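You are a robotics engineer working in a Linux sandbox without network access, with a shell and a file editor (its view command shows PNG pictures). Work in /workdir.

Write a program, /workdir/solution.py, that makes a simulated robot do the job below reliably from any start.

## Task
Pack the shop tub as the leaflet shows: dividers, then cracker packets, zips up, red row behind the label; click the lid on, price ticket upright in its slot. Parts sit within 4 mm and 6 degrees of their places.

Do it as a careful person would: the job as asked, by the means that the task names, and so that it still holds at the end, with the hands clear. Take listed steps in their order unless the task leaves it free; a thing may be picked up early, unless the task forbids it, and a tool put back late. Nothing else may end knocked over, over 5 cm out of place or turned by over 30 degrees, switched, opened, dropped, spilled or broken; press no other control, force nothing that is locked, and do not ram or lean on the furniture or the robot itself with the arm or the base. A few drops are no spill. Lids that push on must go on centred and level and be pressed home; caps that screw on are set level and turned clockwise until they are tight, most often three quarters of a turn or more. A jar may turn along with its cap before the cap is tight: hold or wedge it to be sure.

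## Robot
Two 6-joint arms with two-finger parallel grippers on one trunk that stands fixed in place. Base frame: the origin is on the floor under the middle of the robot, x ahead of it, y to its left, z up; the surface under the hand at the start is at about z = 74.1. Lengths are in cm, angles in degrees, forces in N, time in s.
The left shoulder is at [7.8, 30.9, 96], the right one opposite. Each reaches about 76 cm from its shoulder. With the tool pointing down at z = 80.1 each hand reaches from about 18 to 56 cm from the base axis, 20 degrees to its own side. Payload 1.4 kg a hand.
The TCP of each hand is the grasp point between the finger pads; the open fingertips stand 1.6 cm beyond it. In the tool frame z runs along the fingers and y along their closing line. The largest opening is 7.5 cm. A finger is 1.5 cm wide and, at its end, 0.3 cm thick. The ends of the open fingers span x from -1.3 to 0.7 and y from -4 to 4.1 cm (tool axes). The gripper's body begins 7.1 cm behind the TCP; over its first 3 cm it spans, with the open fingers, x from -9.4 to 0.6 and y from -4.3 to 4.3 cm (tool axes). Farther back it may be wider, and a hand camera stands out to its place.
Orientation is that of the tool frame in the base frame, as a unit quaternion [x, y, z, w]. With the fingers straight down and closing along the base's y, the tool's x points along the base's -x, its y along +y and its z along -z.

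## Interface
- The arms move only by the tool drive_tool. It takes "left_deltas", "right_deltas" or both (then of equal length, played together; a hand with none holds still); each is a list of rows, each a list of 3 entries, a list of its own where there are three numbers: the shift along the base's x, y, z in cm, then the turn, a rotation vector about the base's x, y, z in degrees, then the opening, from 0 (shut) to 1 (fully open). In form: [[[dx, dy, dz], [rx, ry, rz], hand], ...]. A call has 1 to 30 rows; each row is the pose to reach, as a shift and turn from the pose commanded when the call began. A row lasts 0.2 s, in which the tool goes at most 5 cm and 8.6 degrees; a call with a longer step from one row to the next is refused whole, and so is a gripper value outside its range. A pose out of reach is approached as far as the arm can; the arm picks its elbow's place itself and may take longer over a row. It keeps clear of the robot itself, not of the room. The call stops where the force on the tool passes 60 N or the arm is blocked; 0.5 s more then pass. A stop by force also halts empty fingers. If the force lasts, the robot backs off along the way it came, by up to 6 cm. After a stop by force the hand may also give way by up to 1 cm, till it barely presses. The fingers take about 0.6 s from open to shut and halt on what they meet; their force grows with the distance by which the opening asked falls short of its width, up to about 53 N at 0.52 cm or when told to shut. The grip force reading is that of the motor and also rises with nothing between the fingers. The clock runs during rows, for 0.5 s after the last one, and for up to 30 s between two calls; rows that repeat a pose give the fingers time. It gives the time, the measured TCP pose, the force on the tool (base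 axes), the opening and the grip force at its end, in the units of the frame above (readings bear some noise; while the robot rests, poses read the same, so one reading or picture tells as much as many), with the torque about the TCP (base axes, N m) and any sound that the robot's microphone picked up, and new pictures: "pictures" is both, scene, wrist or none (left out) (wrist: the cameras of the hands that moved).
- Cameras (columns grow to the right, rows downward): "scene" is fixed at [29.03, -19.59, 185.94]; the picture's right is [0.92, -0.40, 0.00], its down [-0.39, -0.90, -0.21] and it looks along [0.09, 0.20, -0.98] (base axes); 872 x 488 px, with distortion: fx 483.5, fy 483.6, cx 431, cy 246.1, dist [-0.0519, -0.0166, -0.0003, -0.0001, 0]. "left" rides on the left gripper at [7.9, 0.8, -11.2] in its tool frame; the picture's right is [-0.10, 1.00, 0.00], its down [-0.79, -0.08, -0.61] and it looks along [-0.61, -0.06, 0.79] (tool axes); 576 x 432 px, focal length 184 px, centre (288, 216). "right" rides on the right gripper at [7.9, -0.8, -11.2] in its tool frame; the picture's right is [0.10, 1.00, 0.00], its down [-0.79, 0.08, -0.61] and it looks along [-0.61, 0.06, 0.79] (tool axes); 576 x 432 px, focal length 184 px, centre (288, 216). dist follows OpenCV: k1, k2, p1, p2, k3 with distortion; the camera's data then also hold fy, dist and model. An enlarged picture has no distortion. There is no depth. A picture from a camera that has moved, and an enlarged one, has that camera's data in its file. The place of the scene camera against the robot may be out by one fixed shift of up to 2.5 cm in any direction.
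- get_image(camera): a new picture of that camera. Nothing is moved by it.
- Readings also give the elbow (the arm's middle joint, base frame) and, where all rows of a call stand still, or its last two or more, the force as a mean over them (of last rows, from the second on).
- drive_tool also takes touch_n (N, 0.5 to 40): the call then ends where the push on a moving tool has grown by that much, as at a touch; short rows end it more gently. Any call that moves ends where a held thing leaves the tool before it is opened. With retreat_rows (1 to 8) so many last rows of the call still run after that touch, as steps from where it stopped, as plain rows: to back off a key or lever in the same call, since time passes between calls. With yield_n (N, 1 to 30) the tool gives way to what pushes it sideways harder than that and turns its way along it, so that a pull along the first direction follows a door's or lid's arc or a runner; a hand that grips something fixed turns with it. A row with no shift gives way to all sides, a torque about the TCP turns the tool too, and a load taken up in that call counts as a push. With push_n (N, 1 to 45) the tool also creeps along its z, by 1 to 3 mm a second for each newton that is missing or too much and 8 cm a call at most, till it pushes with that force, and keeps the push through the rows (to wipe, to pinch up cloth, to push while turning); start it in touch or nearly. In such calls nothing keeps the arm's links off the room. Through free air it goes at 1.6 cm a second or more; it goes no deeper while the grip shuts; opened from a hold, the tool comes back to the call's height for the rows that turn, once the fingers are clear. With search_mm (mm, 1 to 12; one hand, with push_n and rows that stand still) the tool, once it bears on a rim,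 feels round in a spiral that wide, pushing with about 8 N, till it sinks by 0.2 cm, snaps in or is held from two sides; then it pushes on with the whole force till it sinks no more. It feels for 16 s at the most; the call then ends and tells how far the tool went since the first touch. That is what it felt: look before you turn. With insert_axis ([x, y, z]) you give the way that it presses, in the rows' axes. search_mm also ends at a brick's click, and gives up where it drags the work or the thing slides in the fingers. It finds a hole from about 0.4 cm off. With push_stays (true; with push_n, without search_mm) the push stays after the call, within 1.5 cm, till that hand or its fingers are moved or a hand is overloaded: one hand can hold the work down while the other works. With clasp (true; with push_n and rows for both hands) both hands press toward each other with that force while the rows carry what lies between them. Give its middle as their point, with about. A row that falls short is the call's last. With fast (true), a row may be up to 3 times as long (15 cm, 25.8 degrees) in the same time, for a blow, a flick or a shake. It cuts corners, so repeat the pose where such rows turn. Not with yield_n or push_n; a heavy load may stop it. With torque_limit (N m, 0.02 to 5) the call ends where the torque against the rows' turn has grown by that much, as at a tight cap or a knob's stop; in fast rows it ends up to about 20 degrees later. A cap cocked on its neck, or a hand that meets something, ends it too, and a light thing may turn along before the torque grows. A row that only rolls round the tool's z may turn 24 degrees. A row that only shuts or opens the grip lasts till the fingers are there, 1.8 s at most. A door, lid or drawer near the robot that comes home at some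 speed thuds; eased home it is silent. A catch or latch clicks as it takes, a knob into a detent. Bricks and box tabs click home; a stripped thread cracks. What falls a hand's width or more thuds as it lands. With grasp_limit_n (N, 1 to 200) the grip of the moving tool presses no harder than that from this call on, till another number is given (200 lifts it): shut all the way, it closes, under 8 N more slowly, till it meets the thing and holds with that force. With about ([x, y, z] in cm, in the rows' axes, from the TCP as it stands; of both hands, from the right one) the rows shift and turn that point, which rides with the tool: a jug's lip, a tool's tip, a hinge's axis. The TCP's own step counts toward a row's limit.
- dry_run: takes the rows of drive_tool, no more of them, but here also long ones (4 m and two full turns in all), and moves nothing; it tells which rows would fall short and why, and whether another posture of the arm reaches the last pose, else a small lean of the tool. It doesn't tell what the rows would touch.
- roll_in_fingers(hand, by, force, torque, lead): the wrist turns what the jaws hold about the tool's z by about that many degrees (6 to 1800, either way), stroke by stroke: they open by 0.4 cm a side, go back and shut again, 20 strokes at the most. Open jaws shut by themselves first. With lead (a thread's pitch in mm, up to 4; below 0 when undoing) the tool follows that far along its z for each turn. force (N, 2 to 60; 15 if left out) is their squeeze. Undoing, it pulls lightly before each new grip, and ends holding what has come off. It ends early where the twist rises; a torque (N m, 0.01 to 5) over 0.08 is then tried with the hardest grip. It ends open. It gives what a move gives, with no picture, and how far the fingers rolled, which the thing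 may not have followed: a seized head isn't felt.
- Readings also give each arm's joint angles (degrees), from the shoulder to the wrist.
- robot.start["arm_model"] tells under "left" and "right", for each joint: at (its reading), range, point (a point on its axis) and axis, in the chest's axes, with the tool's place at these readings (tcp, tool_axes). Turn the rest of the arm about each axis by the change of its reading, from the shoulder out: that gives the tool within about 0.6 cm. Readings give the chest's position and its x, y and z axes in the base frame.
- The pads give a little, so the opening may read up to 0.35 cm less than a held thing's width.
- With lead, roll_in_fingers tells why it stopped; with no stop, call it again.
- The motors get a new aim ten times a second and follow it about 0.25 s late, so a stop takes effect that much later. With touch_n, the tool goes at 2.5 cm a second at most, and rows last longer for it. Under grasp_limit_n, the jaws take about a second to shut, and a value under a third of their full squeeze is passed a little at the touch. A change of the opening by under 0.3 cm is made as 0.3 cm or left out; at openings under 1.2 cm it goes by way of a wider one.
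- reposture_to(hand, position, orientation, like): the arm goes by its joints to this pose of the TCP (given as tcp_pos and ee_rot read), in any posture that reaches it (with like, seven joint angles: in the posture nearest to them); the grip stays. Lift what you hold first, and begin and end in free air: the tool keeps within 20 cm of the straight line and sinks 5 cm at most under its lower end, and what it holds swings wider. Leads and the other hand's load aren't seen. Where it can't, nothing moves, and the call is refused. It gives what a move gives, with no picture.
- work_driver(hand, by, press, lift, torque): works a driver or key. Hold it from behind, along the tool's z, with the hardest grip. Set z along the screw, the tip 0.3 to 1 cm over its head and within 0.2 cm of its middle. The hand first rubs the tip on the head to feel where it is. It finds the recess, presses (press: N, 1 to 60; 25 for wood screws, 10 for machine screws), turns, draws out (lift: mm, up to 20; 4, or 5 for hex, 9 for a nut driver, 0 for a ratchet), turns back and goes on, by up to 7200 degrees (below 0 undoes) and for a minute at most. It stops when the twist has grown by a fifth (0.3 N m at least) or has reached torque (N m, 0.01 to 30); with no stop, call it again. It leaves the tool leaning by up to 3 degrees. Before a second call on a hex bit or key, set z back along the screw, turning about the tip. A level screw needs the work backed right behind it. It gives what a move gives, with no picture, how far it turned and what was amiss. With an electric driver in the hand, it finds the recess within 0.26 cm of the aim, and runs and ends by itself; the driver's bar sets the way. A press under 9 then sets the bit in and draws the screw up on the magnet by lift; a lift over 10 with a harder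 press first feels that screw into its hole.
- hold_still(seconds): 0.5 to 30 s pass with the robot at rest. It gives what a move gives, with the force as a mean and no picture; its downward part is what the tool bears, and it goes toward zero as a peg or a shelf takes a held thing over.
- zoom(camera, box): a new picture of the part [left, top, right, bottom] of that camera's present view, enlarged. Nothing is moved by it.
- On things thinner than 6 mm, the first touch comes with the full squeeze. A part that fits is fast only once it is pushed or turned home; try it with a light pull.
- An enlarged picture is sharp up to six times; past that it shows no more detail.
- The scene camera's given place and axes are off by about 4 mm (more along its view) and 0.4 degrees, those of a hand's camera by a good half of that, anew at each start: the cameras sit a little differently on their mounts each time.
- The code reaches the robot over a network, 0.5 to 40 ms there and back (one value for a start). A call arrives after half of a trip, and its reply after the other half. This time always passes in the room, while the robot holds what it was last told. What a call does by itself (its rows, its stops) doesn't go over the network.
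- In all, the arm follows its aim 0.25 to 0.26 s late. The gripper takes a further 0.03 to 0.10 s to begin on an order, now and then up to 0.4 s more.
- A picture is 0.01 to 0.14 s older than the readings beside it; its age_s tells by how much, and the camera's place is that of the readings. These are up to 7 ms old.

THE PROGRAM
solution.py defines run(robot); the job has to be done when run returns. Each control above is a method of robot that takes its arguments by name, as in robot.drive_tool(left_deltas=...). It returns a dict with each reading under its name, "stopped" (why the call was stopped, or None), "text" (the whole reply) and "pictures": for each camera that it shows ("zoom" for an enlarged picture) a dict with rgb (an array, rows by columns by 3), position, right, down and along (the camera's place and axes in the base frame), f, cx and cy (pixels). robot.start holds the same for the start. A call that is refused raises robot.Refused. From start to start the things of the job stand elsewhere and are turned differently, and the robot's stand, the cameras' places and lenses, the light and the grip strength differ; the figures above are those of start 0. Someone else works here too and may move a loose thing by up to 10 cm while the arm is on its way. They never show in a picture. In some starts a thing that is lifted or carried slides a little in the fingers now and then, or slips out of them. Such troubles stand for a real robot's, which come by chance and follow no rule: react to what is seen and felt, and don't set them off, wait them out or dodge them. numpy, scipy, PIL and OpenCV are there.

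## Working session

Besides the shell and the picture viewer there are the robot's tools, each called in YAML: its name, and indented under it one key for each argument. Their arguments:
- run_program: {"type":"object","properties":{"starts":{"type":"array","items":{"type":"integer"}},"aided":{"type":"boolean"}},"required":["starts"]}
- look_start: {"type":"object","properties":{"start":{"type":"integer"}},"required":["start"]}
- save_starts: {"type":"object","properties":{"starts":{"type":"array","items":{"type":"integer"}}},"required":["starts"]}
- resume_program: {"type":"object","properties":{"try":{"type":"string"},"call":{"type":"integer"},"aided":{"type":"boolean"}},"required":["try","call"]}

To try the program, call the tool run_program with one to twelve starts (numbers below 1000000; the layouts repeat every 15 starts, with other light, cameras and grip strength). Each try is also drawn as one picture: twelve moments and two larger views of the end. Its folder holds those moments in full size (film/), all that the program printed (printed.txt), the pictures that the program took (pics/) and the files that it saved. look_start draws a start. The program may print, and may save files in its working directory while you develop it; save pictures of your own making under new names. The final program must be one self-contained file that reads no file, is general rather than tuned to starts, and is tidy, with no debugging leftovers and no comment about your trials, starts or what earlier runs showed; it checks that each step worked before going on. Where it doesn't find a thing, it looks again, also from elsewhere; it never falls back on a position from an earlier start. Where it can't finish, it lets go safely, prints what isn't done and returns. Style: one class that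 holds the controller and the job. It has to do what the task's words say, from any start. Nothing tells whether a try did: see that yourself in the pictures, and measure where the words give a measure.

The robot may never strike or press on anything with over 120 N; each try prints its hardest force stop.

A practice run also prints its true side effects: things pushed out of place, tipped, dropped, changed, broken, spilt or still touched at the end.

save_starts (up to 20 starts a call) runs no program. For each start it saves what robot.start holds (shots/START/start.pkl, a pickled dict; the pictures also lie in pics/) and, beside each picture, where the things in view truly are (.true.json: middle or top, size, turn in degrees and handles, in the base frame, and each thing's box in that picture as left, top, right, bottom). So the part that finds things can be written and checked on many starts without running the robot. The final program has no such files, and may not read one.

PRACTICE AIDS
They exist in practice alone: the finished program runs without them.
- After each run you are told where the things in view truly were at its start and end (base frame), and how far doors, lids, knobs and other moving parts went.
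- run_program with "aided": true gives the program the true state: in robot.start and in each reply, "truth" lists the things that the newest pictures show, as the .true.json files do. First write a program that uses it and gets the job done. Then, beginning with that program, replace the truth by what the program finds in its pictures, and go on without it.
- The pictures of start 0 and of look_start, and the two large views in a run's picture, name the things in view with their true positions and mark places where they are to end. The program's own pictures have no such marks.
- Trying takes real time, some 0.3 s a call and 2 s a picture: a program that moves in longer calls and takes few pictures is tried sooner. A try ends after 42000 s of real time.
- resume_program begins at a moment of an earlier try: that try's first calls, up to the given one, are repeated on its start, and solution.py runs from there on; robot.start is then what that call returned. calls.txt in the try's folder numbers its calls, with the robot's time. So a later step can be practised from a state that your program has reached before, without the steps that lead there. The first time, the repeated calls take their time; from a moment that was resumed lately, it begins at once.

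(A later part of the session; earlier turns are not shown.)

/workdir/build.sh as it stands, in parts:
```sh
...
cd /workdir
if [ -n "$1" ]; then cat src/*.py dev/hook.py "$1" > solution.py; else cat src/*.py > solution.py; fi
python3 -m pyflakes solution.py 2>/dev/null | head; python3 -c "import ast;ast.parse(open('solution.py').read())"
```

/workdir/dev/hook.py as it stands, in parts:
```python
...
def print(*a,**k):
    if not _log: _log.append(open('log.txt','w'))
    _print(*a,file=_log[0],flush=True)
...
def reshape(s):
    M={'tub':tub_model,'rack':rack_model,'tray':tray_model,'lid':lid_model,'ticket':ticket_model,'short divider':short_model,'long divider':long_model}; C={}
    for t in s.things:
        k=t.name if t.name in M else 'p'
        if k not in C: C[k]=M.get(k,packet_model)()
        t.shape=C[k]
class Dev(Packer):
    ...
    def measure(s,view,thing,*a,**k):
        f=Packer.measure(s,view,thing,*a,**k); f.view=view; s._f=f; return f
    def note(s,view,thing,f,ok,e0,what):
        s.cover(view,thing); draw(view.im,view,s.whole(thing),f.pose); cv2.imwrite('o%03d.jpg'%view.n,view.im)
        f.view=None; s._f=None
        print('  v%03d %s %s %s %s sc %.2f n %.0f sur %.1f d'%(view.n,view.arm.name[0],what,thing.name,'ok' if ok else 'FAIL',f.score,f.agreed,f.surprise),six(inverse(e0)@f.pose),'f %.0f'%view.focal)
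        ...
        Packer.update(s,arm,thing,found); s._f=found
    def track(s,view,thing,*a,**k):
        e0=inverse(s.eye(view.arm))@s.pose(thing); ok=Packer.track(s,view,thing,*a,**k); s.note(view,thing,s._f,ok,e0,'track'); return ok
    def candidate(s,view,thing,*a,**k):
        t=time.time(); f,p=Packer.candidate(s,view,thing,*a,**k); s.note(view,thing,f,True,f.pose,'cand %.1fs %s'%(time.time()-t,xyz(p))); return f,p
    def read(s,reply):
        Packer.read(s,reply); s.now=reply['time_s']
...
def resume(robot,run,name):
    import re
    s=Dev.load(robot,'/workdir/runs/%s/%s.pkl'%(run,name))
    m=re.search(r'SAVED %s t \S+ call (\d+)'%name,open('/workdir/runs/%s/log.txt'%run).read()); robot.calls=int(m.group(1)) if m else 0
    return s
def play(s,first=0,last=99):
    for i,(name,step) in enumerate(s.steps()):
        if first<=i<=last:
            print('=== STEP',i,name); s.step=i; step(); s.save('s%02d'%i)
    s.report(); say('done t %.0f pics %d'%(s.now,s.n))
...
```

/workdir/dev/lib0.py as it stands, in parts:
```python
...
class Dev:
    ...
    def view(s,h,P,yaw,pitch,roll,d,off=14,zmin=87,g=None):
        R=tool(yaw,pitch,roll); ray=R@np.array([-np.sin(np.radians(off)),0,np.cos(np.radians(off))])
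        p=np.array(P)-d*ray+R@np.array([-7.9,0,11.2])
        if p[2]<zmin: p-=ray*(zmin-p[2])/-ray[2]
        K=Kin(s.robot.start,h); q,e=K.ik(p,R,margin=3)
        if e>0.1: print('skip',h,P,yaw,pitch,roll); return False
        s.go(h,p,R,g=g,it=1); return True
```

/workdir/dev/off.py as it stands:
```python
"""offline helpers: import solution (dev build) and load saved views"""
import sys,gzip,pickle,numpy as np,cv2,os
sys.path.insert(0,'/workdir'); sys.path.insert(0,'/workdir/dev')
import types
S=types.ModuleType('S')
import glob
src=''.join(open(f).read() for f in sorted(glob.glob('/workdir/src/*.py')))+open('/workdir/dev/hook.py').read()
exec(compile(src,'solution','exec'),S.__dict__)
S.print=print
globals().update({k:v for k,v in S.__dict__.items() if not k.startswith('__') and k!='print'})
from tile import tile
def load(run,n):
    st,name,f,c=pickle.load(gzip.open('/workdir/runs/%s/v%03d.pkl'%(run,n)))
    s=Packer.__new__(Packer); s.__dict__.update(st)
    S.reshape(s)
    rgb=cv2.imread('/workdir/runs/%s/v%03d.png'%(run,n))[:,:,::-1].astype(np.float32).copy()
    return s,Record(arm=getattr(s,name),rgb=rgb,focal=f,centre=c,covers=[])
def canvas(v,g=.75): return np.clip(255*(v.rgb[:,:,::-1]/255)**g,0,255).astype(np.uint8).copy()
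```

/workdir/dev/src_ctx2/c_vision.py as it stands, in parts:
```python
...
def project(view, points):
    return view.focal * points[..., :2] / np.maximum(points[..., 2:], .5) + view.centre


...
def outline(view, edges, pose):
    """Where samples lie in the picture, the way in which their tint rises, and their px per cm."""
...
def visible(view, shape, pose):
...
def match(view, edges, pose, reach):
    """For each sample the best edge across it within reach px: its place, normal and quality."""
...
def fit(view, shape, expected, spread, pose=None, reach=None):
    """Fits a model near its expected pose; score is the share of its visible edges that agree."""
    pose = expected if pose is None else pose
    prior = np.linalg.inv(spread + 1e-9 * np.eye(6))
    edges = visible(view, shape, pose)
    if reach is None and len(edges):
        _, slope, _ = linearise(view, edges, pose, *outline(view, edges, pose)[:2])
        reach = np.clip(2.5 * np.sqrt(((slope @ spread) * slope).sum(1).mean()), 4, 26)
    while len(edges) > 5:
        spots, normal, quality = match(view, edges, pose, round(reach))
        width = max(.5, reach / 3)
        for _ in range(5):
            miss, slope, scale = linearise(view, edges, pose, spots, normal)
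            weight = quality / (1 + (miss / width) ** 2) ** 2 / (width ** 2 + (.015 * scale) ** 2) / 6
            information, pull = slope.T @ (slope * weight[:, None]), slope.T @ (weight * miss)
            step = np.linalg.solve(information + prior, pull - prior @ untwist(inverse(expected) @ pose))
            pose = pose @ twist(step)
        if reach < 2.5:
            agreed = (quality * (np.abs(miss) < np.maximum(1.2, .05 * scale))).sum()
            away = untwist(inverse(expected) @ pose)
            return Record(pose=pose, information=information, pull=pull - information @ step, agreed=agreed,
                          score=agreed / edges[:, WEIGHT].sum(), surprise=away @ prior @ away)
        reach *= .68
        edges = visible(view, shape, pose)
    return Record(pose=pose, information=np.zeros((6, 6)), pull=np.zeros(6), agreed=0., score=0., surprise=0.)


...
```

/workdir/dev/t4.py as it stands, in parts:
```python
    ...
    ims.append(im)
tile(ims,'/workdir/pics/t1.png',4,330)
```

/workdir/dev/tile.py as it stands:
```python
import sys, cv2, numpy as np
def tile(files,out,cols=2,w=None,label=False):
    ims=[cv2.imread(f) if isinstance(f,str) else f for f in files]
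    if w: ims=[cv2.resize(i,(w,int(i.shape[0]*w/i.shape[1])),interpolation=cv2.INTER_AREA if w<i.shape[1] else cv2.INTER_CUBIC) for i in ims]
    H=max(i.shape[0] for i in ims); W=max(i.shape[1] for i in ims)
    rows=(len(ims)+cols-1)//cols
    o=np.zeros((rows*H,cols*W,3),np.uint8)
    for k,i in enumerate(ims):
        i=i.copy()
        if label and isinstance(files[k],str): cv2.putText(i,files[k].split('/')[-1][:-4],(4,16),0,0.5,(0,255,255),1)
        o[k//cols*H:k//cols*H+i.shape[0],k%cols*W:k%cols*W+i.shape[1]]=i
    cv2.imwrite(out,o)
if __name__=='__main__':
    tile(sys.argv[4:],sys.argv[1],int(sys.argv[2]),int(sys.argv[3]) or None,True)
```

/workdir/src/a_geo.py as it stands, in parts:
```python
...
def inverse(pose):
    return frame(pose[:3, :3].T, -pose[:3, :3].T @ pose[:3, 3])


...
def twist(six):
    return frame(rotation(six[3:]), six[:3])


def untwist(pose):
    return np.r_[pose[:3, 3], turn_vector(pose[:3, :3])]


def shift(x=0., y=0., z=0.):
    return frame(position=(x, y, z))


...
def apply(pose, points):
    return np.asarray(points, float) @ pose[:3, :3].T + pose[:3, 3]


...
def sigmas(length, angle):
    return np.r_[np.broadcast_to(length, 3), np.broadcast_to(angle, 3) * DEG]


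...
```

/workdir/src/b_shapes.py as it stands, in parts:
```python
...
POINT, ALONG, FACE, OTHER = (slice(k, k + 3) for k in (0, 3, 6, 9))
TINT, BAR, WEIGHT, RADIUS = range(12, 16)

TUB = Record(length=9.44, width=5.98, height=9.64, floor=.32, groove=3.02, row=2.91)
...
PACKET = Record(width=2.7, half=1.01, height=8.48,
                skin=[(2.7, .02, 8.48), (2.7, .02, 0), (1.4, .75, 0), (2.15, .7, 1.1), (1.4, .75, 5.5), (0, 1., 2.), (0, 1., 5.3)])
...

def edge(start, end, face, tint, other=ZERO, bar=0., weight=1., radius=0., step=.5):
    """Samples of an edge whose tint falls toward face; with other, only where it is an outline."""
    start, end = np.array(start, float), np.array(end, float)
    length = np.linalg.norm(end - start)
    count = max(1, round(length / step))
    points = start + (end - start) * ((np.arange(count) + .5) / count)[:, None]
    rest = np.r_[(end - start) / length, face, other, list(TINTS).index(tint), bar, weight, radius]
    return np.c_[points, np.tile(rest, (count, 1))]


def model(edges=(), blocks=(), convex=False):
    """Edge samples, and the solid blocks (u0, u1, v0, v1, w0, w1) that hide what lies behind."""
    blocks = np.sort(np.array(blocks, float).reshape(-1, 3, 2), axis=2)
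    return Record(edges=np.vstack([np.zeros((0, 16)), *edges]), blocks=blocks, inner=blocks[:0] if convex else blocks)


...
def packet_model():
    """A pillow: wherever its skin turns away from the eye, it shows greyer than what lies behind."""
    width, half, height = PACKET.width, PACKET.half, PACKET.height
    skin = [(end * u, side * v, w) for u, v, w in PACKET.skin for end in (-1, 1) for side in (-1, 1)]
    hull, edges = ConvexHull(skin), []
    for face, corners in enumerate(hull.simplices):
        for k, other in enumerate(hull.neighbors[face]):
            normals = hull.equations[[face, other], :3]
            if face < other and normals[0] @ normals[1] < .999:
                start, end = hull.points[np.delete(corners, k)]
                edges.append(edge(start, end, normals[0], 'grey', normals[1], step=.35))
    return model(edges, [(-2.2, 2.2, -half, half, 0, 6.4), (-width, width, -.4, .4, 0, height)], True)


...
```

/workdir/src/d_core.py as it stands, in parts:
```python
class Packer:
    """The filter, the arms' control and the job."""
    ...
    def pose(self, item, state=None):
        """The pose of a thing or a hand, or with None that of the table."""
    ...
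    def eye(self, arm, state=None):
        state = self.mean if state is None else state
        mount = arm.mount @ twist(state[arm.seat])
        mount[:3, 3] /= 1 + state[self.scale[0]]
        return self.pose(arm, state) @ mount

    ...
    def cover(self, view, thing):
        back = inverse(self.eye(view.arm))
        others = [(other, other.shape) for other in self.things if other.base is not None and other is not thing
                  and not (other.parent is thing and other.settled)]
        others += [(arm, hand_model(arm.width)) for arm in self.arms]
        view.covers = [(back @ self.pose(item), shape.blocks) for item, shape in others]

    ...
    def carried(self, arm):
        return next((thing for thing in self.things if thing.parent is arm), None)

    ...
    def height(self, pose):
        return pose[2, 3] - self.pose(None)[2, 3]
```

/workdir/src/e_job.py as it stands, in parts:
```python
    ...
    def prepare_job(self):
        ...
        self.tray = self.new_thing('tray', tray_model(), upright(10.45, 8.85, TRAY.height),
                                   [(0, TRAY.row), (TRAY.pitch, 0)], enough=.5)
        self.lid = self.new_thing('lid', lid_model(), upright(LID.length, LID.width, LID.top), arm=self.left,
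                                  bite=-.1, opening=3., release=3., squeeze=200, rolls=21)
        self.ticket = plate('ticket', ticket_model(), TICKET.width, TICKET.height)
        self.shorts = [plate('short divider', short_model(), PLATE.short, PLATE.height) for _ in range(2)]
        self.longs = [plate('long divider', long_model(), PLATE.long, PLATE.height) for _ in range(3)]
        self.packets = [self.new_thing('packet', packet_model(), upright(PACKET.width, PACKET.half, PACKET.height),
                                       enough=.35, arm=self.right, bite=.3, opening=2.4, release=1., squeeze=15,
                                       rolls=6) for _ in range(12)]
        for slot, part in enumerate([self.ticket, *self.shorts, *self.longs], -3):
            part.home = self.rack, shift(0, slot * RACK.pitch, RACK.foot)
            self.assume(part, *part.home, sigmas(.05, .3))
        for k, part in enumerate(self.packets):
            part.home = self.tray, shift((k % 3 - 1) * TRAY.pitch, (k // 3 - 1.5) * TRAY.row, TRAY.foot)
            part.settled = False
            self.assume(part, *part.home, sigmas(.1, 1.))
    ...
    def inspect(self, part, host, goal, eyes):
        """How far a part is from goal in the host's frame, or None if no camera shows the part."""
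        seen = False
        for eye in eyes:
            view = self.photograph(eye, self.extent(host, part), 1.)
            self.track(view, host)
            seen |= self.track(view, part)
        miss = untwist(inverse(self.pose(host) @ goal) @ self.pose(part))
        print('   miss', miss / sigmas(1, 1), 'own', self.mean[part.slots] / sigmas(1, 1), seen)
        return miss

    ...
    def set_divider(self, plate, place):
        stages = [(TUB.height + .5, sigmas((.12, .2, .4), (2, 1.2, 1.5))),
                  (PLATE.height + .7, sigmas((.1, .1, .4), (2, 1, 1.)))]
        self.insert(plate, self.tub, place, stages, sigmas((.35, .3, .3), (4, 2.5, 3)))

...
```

resume_program:
  try: "016_start8"
  call: 198

```text
start 8: the program ran to its end; ended at 394 s after 50 calls; force stops 0; side effects: shop bag red is still touched; picture: runs/017_start8/film.png
truly, at the start (base frame, cm): shop tub middle [53.6, -8.3, 78.6], turned -115.0 degrees; red cracker packet middle [47.3, -33.0, 78.6], turned -92.0 degrees; red cracker packet middle [57.4, -26.5, 78.6], turned -92.0 degrees; red cracker packet middle [42.2, -39.7, 78.6], turned -92.0 degrees; orange cracker packet middle [42.8, -25.9, 78.6], turned -92.0 degrees; orange cracker packet middle [56.8, -40.3, 78.6], turned -92.0 degrees; orange cracker packet middle [52.2, -33.2, 78.6], turned -92.0 degrees; green cracker packet middle [52.5, -26.3, 78.6], turned -92.0 degrees; green cracker packet middle [42.5, -32.8, 78.6], turned -92.0 degrees; green cracker packet middle [51.9, -40.1, 78.6], turned -92.0 degrees; white cracker packet middle [57.1, -33.4, 78.6], turned -92.0 degrees; white cracker packet middle [47.6, -26.1, 78.6], turned -92.0 degrees; white cracker packet middle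 [47.0, -39.9, 78.6], turned -92.0 degrees; short divider middle [55.2, 31.1, 77.0], turned -123.0 degrees; short divider middle [57.3, 29.7, 77.0], turned -123.0 degrees; long divider middle [59.4, 28.3, 77.0], turned -123.0 degrees
truly, at the end (base frame, cm): shop tub middle [37.1, -0.5, 78.6], turned -90.0 degrees; red cracker packet middle [47.3, -33.0, 78.6], turned -92.0 degrees; red cracker packet middle [57.4, -26.5, 78.6], turned -92.0 degrees; red cracker packet middle [30.6, -18.7, 82.0], turned 111.0 degrees; orange cracker packet middle [42.8, -25.9, 78.6], turned -92.0 degrees; orange cracker packet middle [56.8, -40.3, 78.6], turned -92.0 degrees; orange cracker packet middle [52.2, -33.2, 78.6], turned -92.0 degrees; green cracker packet middle [52.5, -26.3, 78.6], turned -92.0 degrees; green cracker packet middle [42.5, -32.8, 78.6], turned -92.0 degrees; green cracker packet middle [51.9, -40.1, 78.6], turned -92.0 degrees; white cracker packet middle [57.1, -33.4, 78.6], turned -92.0 degrees; white cracker packet middle [47.6, -26.1, 78.6], turned -92.0 degrees; white cracker packet middle [47.0, -39.9, 78.6], turned -92.0 degrees; short divider middle [37.1, -3.7, 76.8], turned -180.0 degrees; short divider middle [37.1, 2.6, 76.8], turned -180.0 degrees; long divider middle [40.0, -0.6, 76.8], turned 90.0 degrees
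0.27
[-250, -230, -210, -190, -170, -150, -130, -110, -90]
[-250, -230, -210, -190, -170, -150, -130, -110, -90]
117
real 69 s
```

```bash
cd /workdir/dev; cat > t3.py <<'EOF'
from off import *
ims=[]; data=[]
for n in range(99,118):
    s,v=load('017_start8',n); p=s.carried(s.right)
    if p is None or (v.arm.name=='left' and v.focal<800): continue
    T=inverse(s.eye(v.arm))@s.pose(p); sh=packet_model()
    x=project(v,apply(T,sh.edges[:,POINT])); lo=x.min(0)-25; hi=x.max(0)+25; k=400/(hi-lo).max()
    e=visible(v,sh,T); x,_,_,_=outline(v,e,T)
    im=cv2.warpAffine(canvas(v),np.array([[k,0,-k*lo[0]],[0,k,-k*lo[1]]]),(280,400),flags=cv2.INTER_CUBIC)
    for a in x: cv2.circle(im,tuple(((a-lo)*k).astype(int)),1,(0,0,255),-1)
    cv2.putText(im,str(n),(4,14),0,.5,(255,255,255)); ims.append(im)
tile(ims,'/workdir/pics/t1.png',6,280)
EOF
python3 t3.py
```

```text
(no output)
```

View /workdir/pics/t1.png

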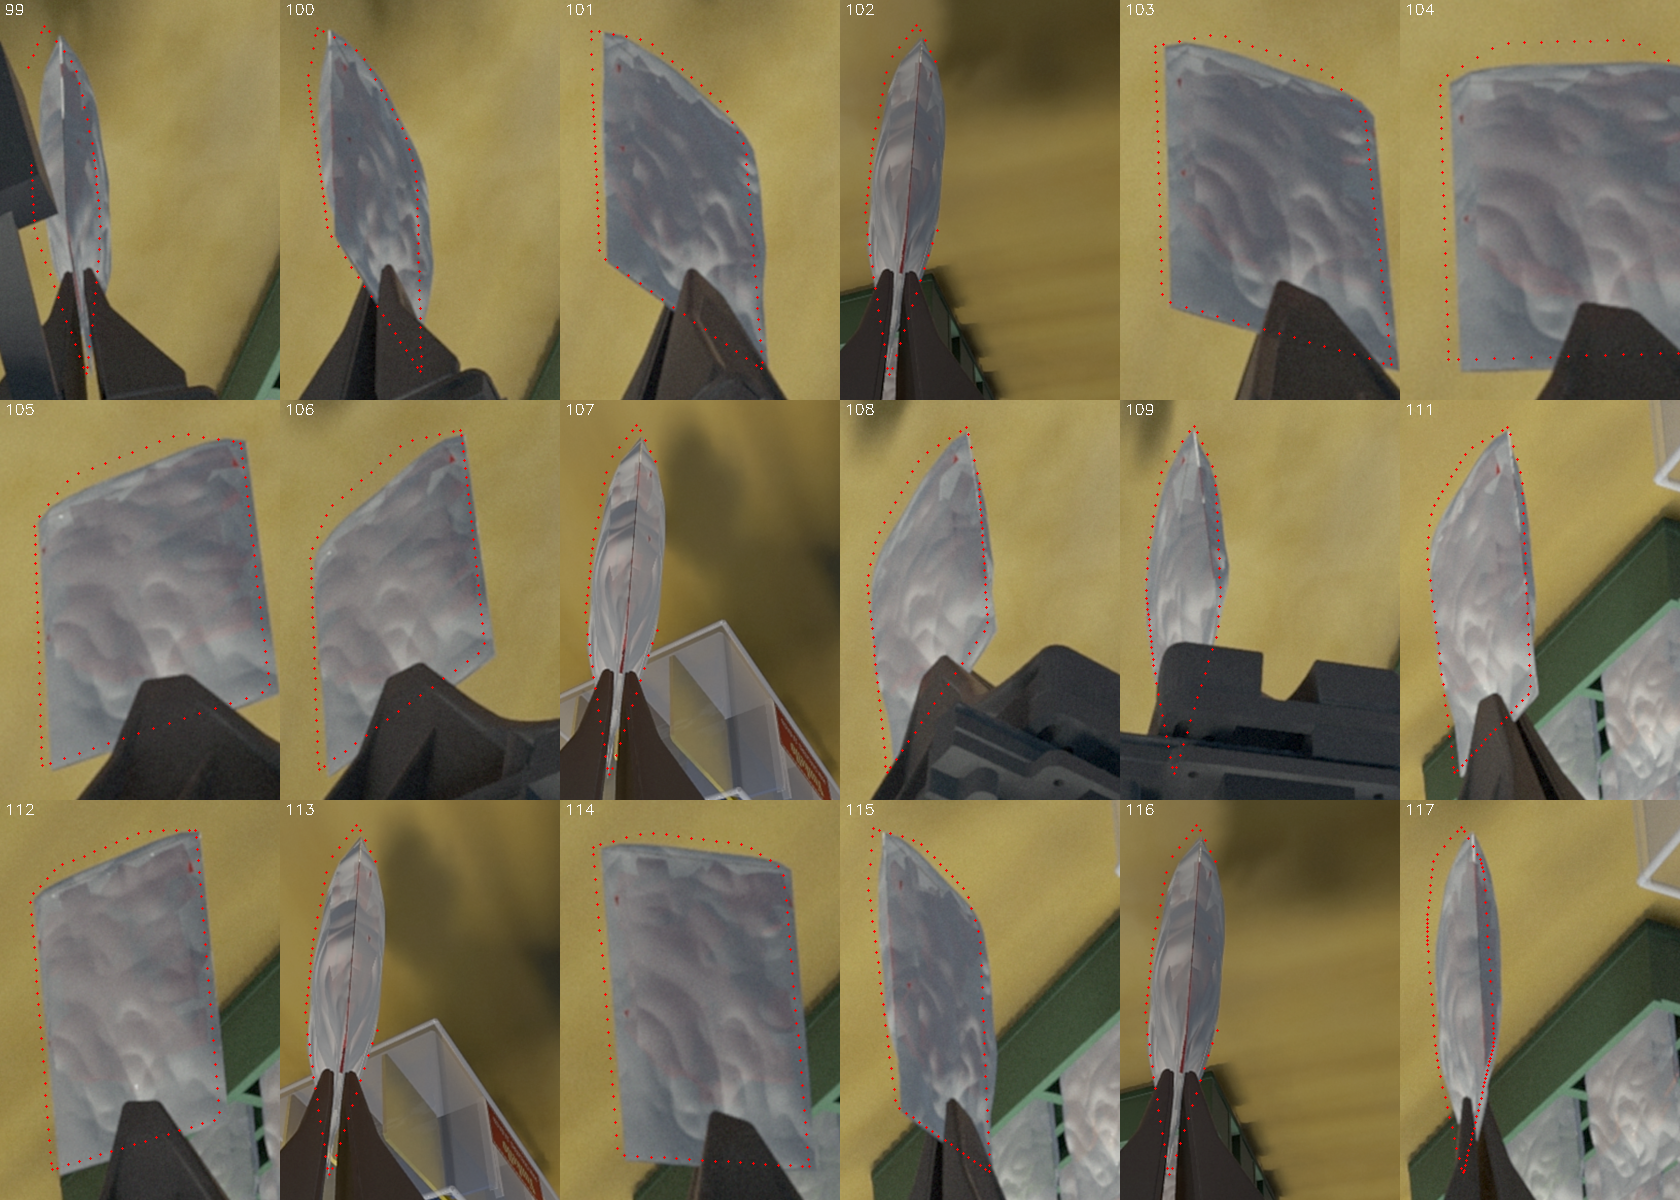

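```bash
cd /workdir/dev; cat > t4.py <<'EOF'
from off import *
from scipy.optimize import least_squares
V_=[]
for run,ns in (('017_start8',[n for n in range(99,118) if n!=110]),('013_start0',(91,92,100,101,109,110,118,119))):
  for n in ns:
    s,v=load(run,n); p=s.carried(s.right)
    if run<'014': s.tub.enough=.5; s.track(v,s.tub)
    s.cover(v,p); v.covers=[(c,b+(-.25,.25)) for c,b in v.covers[-2:]]
    V_.append([v,inverse(s.eye(v.arm))@s.pose(p),0 if run>'014' else 1+(n-91)//9])
def skin(x): return [(x[0],.03,8.48),(x[1],.03,x[2]),(x[3],x[4],0),(0,x[5],0),(x[6],x[7],x[8]),(x[9],x[10],x[11]),(0,x[12],x[13]),(0,x[14],x[15]),(x[16],x[17],x[18])]
def shape(x): S.PACKET.skin=skin(x); return packet_model()
x0=np.array([2.7,2.68,.15,2.0,.15,.3,2.,.55,1.5,2.,.55,5.5,.85,2.,1.,5.,1.2,.88,3.5]); x=x0.copy()
n=len(x); P=np.zeros((len(V_),6)); G=np.zeros((5,6)); G[0,2]=.2
sg=sigmas((.3,.05,.3),(.7,2,.7)); sp=sigmas(.07,.3)
for reach in (.4,.3,.2,.15,.12):
    sh=shape(x); obs=[]
    for (v,T,g),p in zip(V_,P):
        Tp=T@twist(G[g]+p); e=visible(v,sh,Tp); sc=v.focal/Tp[2,3]; y,nn,q=match(v,e,Tp,max(2,round(reach*sc))); ok=q>.8
        pl=np.c_[-nn,(nn*(y-v.centre)).sum(1)/v.focal][ok]; obs.append(pl/np.linalg.norm(pl,axis=1)[:,None])
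    def res(z):
        x,G,P=z[:n],z[n:n+30].reshape(5,6),z[n+30:].reshape(-1,6)
        pts=np.array([(a*u,b*v,w) for u,v,w in skin(x) for a in(-1,1) for b in(-1,1)])
        r=[(pl@apply(T@twist(G[g]+p),pts).T).max(1)/.05/2 for (v,T,g),p,pl in zip(V_,P,obs)]
        return np.r_[np.concatenate(r),(G/sg).ravel(),(P/sp).ravel(),(x-x0)/np.where(x0>2.9,2,.5)]
    r=least_squares(res,np.r_[x,G.ravel(),P.ravel()],loss='soft_l1',max_nfev=8); z=r.x; x,G,P=z[:n],z[n:n+30].reshape(5,6),z[n+30:].reshape(-1,6)
    m=sum(map(len,obs)); print(m,'mad',np.median(np.abs(r.fun[:m]))*.1)
print([tuple(float(round(a,2)) for a in p) for p in skin(x)]); print(G/sigmas(1,1))
sh=shape(x); ims=[]
for (v,T0,g),p in zip(V_,P):
    T=T0@twist(G[g]+p); print(round(fit(v,sh,T,np.diag(sp**2),None,4).score,2),end=' ')
    a=project(v,apply(T,sh.edges[:,POINT])); lo=a.min(0)-25; hi=a.max(0)+25; k=300/(hi-lo).max()
    e=visible(v,sh,T); a,_,_,_=outline(v,e,T)
    im=cv2.warpAffine(canvas(v),np.array([[k,0,-k*lo[0]],[0,k,-k*lo[1]]]),(190,300),flags=cv2.INTER_CUBIC)
    for c in a: cv2.circle(im,tuple(((c-lo)*k).astype(int)),1,(0,0,255),-1)
    ims.append(im)
tile(ims,'/workdir/pics/t1.png',9,190)
EOF
time python3 t4.py
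```

```text
1176 mad 0.042185789320591485
1259 mad 0.02534772446964384
1299 mad 0.024790476427775803
1231 mad 0.02589072547576575
1237 mad 0.02647694539007572
[(2.83, 0.03, 8.48), (2.59, 0.03, -0.06), (2.16, 0.31, 0.0), (0.0, 0.46, 0.0), (2.08, 0.72, 1.03), (2.13, 0.76, 4.23), (0.0, 0.96, 1.37), (0.0, 0.97, 5.03), (1.69, 0.92, 3.4)]
[[-0.15 -0.13  0.19 -1.07 -0.24 -0.18]
 [-0.02  0.04 -0.15 -0.04  2.   -0.86]
 [ 0.17  0.06 -0.16 -0.53 -0.78 -0.02]
 [ 0.06  0.01 -0.14  0.62  0.17 -0.48]
 [ 0.02  0.04 -0.17  0.41  0.19 -0.68]]
0.89 0.85 0.73 0.93 0.65 0.61 0.58 0.71 0.88 0.74 0.97 0.8 0.63 0.9 0.68 0.81 0.88 0.79 0.47 0.7 0.68 0.48 0.62 0.43 0.67 0.66 
real	0m6.868s
user	0m9.546s
sys	0m0.076s
```

View /workdir/pics/t1.png

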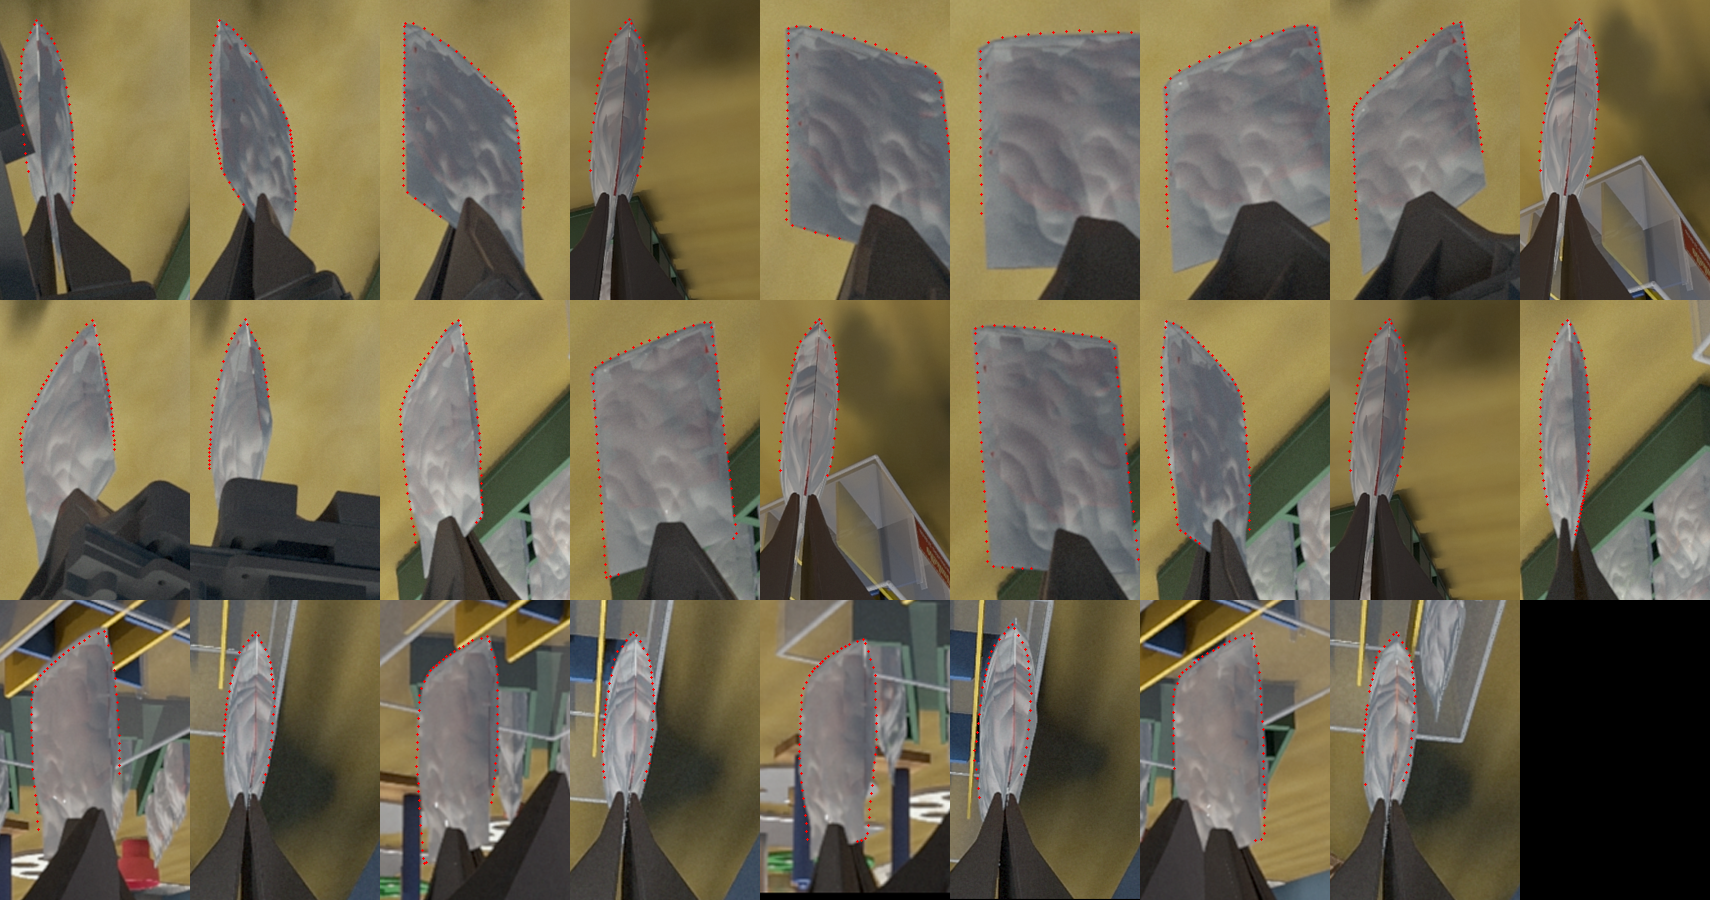

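```bash
cd /workdir && python3 - <<'EOF'
import re
p='src/b_shapes.py'; t=open(p).read()
t=re.sub(r"skin=\[.*?\]\)\n","skin=[(2.76, .03, 8.48), (2.6, .03, -.03), (2.16, .31, 0), (0, .46, 0), (2.08, .72, 1.03),\n                      (2.13, .76, 4.23), (0, .96, 1.37), (0, .97, 5.03), (1.69, .92, 3.4)])\n",t,1,re.S)
t=t.replace("TINT, BAR, WEIGHT, RADIUS = range(12, 16)","TINT, BAR, WEIGHT, RADIUS, ROUGH = range(12, 17)")
t=t.replace("radius=0., step=.5):","radius=0., rough=.05, step=.5):").replace("bar, weight, radius]","bar, weight, radius, rough]").replace("np.zeros((0, 16))","np.zeros((0, 17))")
t=t.replace("normals[1], step=.35","normals[1], rough=.09, step=.35")
open(p,'w').write(t)
p='src/c_vision.py'; t=open(p).read()
t=t.replace("(width ** 2 + (.015 * scale) ** 2) / 6","(width ** 2 + (6 * edges[:, ROUGH] ** 2 * scale) ** 2) / 6")
t=t.replace("np.maximum(1.2, .05 * scale)","np.maximum(1.2, edges[:, ROUGH] * scale)")
t=t.replace("            weight = quality / (1 + (miss / width) ** 2) ** 2 /","            spread = np.maximum(width, edges[:, ROUGH] * scale / 2)\n            weight = quality / (1 + (miss / spread) ** 2) ** 2 /").replace("            spread = np.max","            slack = np.max").replace("(miss / spread)","(miss / slack)")
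open(p,'w').write(t)
p='src/e_job.py'; t=open(p).read()
t=t.replace("""            seen |= self.track(view, part)
        miss = untwist(inverse(self.pose(host) @ goal) @ self.pose(part))
""","""            if part.arm is self.left or self.height(self.pose(part)) > TUB.height - 1:
                seen |= self.track(view, part)
        middle = shift(z=part.hull[2, 1] / 2 * (part.parent is host))
        miss = untwist(inverse(self.pose(host) @ goal @ middle) @ self.pose(part) @ middle)
""")
t=t.replace("sigmas((.35, .3, .3), (4, 2.5, 3))","sigmas((.35, .3, .3), (5, 2.5, 3))").replace("enough=.35, arm=self.right, bite=.3","enough=.4, arm=self.right, bite=.4")
open(p,'w').write(t)
p='dev/hook.py'; t=open(p).read()
t=t.replace("    def note(s,view","""    def track(s,view,thing):
        e0=inverse(s.eye(view.arm))@s.pose(thing); s._all=[]; ok=Packer.track(s,view,thing); A=s._all
        f=s._f if ok else A[0]; s.note(view,thing,f,ok,e0,'JOLT' if ok and f is not A[0] else 'track'); s._all=[]; return ok
    def note(s,view""")
t=t.replace("""    def track(s,view,thing,*a,**k):
        e0=inverse(s.eye(view.arm))@s.pose(thing); ok=Packer.track(s,view,thing,*a,**k); s.note(view,thing,s._f,ok,e0,'track'); return ok
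""","").replace("f.view=view; s._f=f; return f","s._f=f; s._all=getattr(s,'_all',[])[-3:]+[f]; return f")
open(p,'w').write(t)
EOF
cat > dev/e1.py <<'EOF'
def experiment(robot):
    s=resume(robot,'016_start8','s06')
    for p in s.packets: p.bite=.4; p.enough=.4
    play(s,7)
EOF
./build.sh dev/e1.py
```

```text
<stdin>:3: DeprecationWarning: 'count' is passed as positional argument
```

resume_program:
  try: "016_start8"
  call: 198

```text
start 8: the program ran to its end; ended at 745 s after 294 calls; force stops 0; side effects: none; picture: runs/018_start8/film.png
truly, at the start (base frame, cm): shop tub middle [53.6, -8.3, 78.6], turned -115.0 degrees; red cracker packet middle [47.3, -33.0, 78.6], turned -92.0 degrees; red cracker packet middle [57.4, -26.5, 78.6], turned -92.0 degrees; red cracker packet middle [42.2, -39.7, 78.6], turned -92.0 degrees; orange cracker packet middle [42.8, -25.9, 78.6], turned -92.0 degrees; orange cracker packet middle [56.8, -40.3, 78.6], turned -92.0 degrees; orange cracker packet middle [52.2, -33.2, 78.6], turned -92.0 degrees; green cracker packet middle [52.5, -26.3, 78.6], turned -92.0 degrees; green cracker packet middle [42.5, -32.8, 78.6], turned -92.0 degrees; green cracker packet middle [51.9, -40.1, 78.6], turned -92.0 degrees; white cracker packet middle [57.1, -33.4, 78.6], turned -92.0 degrees; white cracker packet middle [47.6, -26.1, 78.6], turned -92.0 degrees; white cracker packet middle [47.0, -39.9, 78.6], turned -92.0 degrees; short divider middle [55.2, 31.1, 77.0], turned -123.0 degrees; short divider middle [57.3, 29.7, 77.0], turned -123.0 degrees; long divider middle [59.4, 28.3, 77.0], turned -123.0 degrees
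truly, at the end (base frame, cm): shop tub middle [37.1, -0.5, 78.6], turned -90.0 degrees; red cracker packet middle [32.8, -0.7, 78.4], turned -90.0 degrees; red cracker packet middle [32.8, 5.4, 78.4], turned -90.0 degrees; red cracker packet middle [32.5, -6.9, 78.4], turned -90.0 degrees; orange cracker packet middle [35.7, -6.8, 78.4], turned -90.0 degrees; orange cracker packet middle [35.7, 5.5, 78.4], turned -90.0 degrees; orange cracker packet middle [35.8, -0.7, 78.4], turned -90.0 degrees; green cracker packet middle [38.6, -0.7, 78.4], turned -90.0 degrees; green cracker packet middle [38.6, -6.9, 78.4], turned -90.0 degrees; green cracker packet middle [38.6, 5.7, 78.4], turned -90.0 degrees; white cracker packet middle [41.6, 5.5, 78.4], turned -90.0 degrees; white cracker packet middle [41.6, -7.0, 78.4], turned -90.0 degrees; white cracker packet middle [41.6, -0.6, 78.4], turned -90.0 degrees; short divider middle [37.1, -3.7, 76.8], turned -180.0 degrees; short divider middle [37.1, 2.6, 76.8], turned -180.0 degrees; long divider middle [40.0, -0.6, 76.8], turned 90.0 degrees
^^^^^^^^^^^^^^^^^^^^^^^^^^^^^^^^^^^^
  File "solution.py", line 1100, in drag
    grasp = self.approach(arm, thing, choose, 5., 0.)
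  File "solution.py", line 996, in approach
    raise Setback('the %s does not stay in its place' % stand.name)
<run_path>.Setback: the rack does not stay in its place

real 456 s
```

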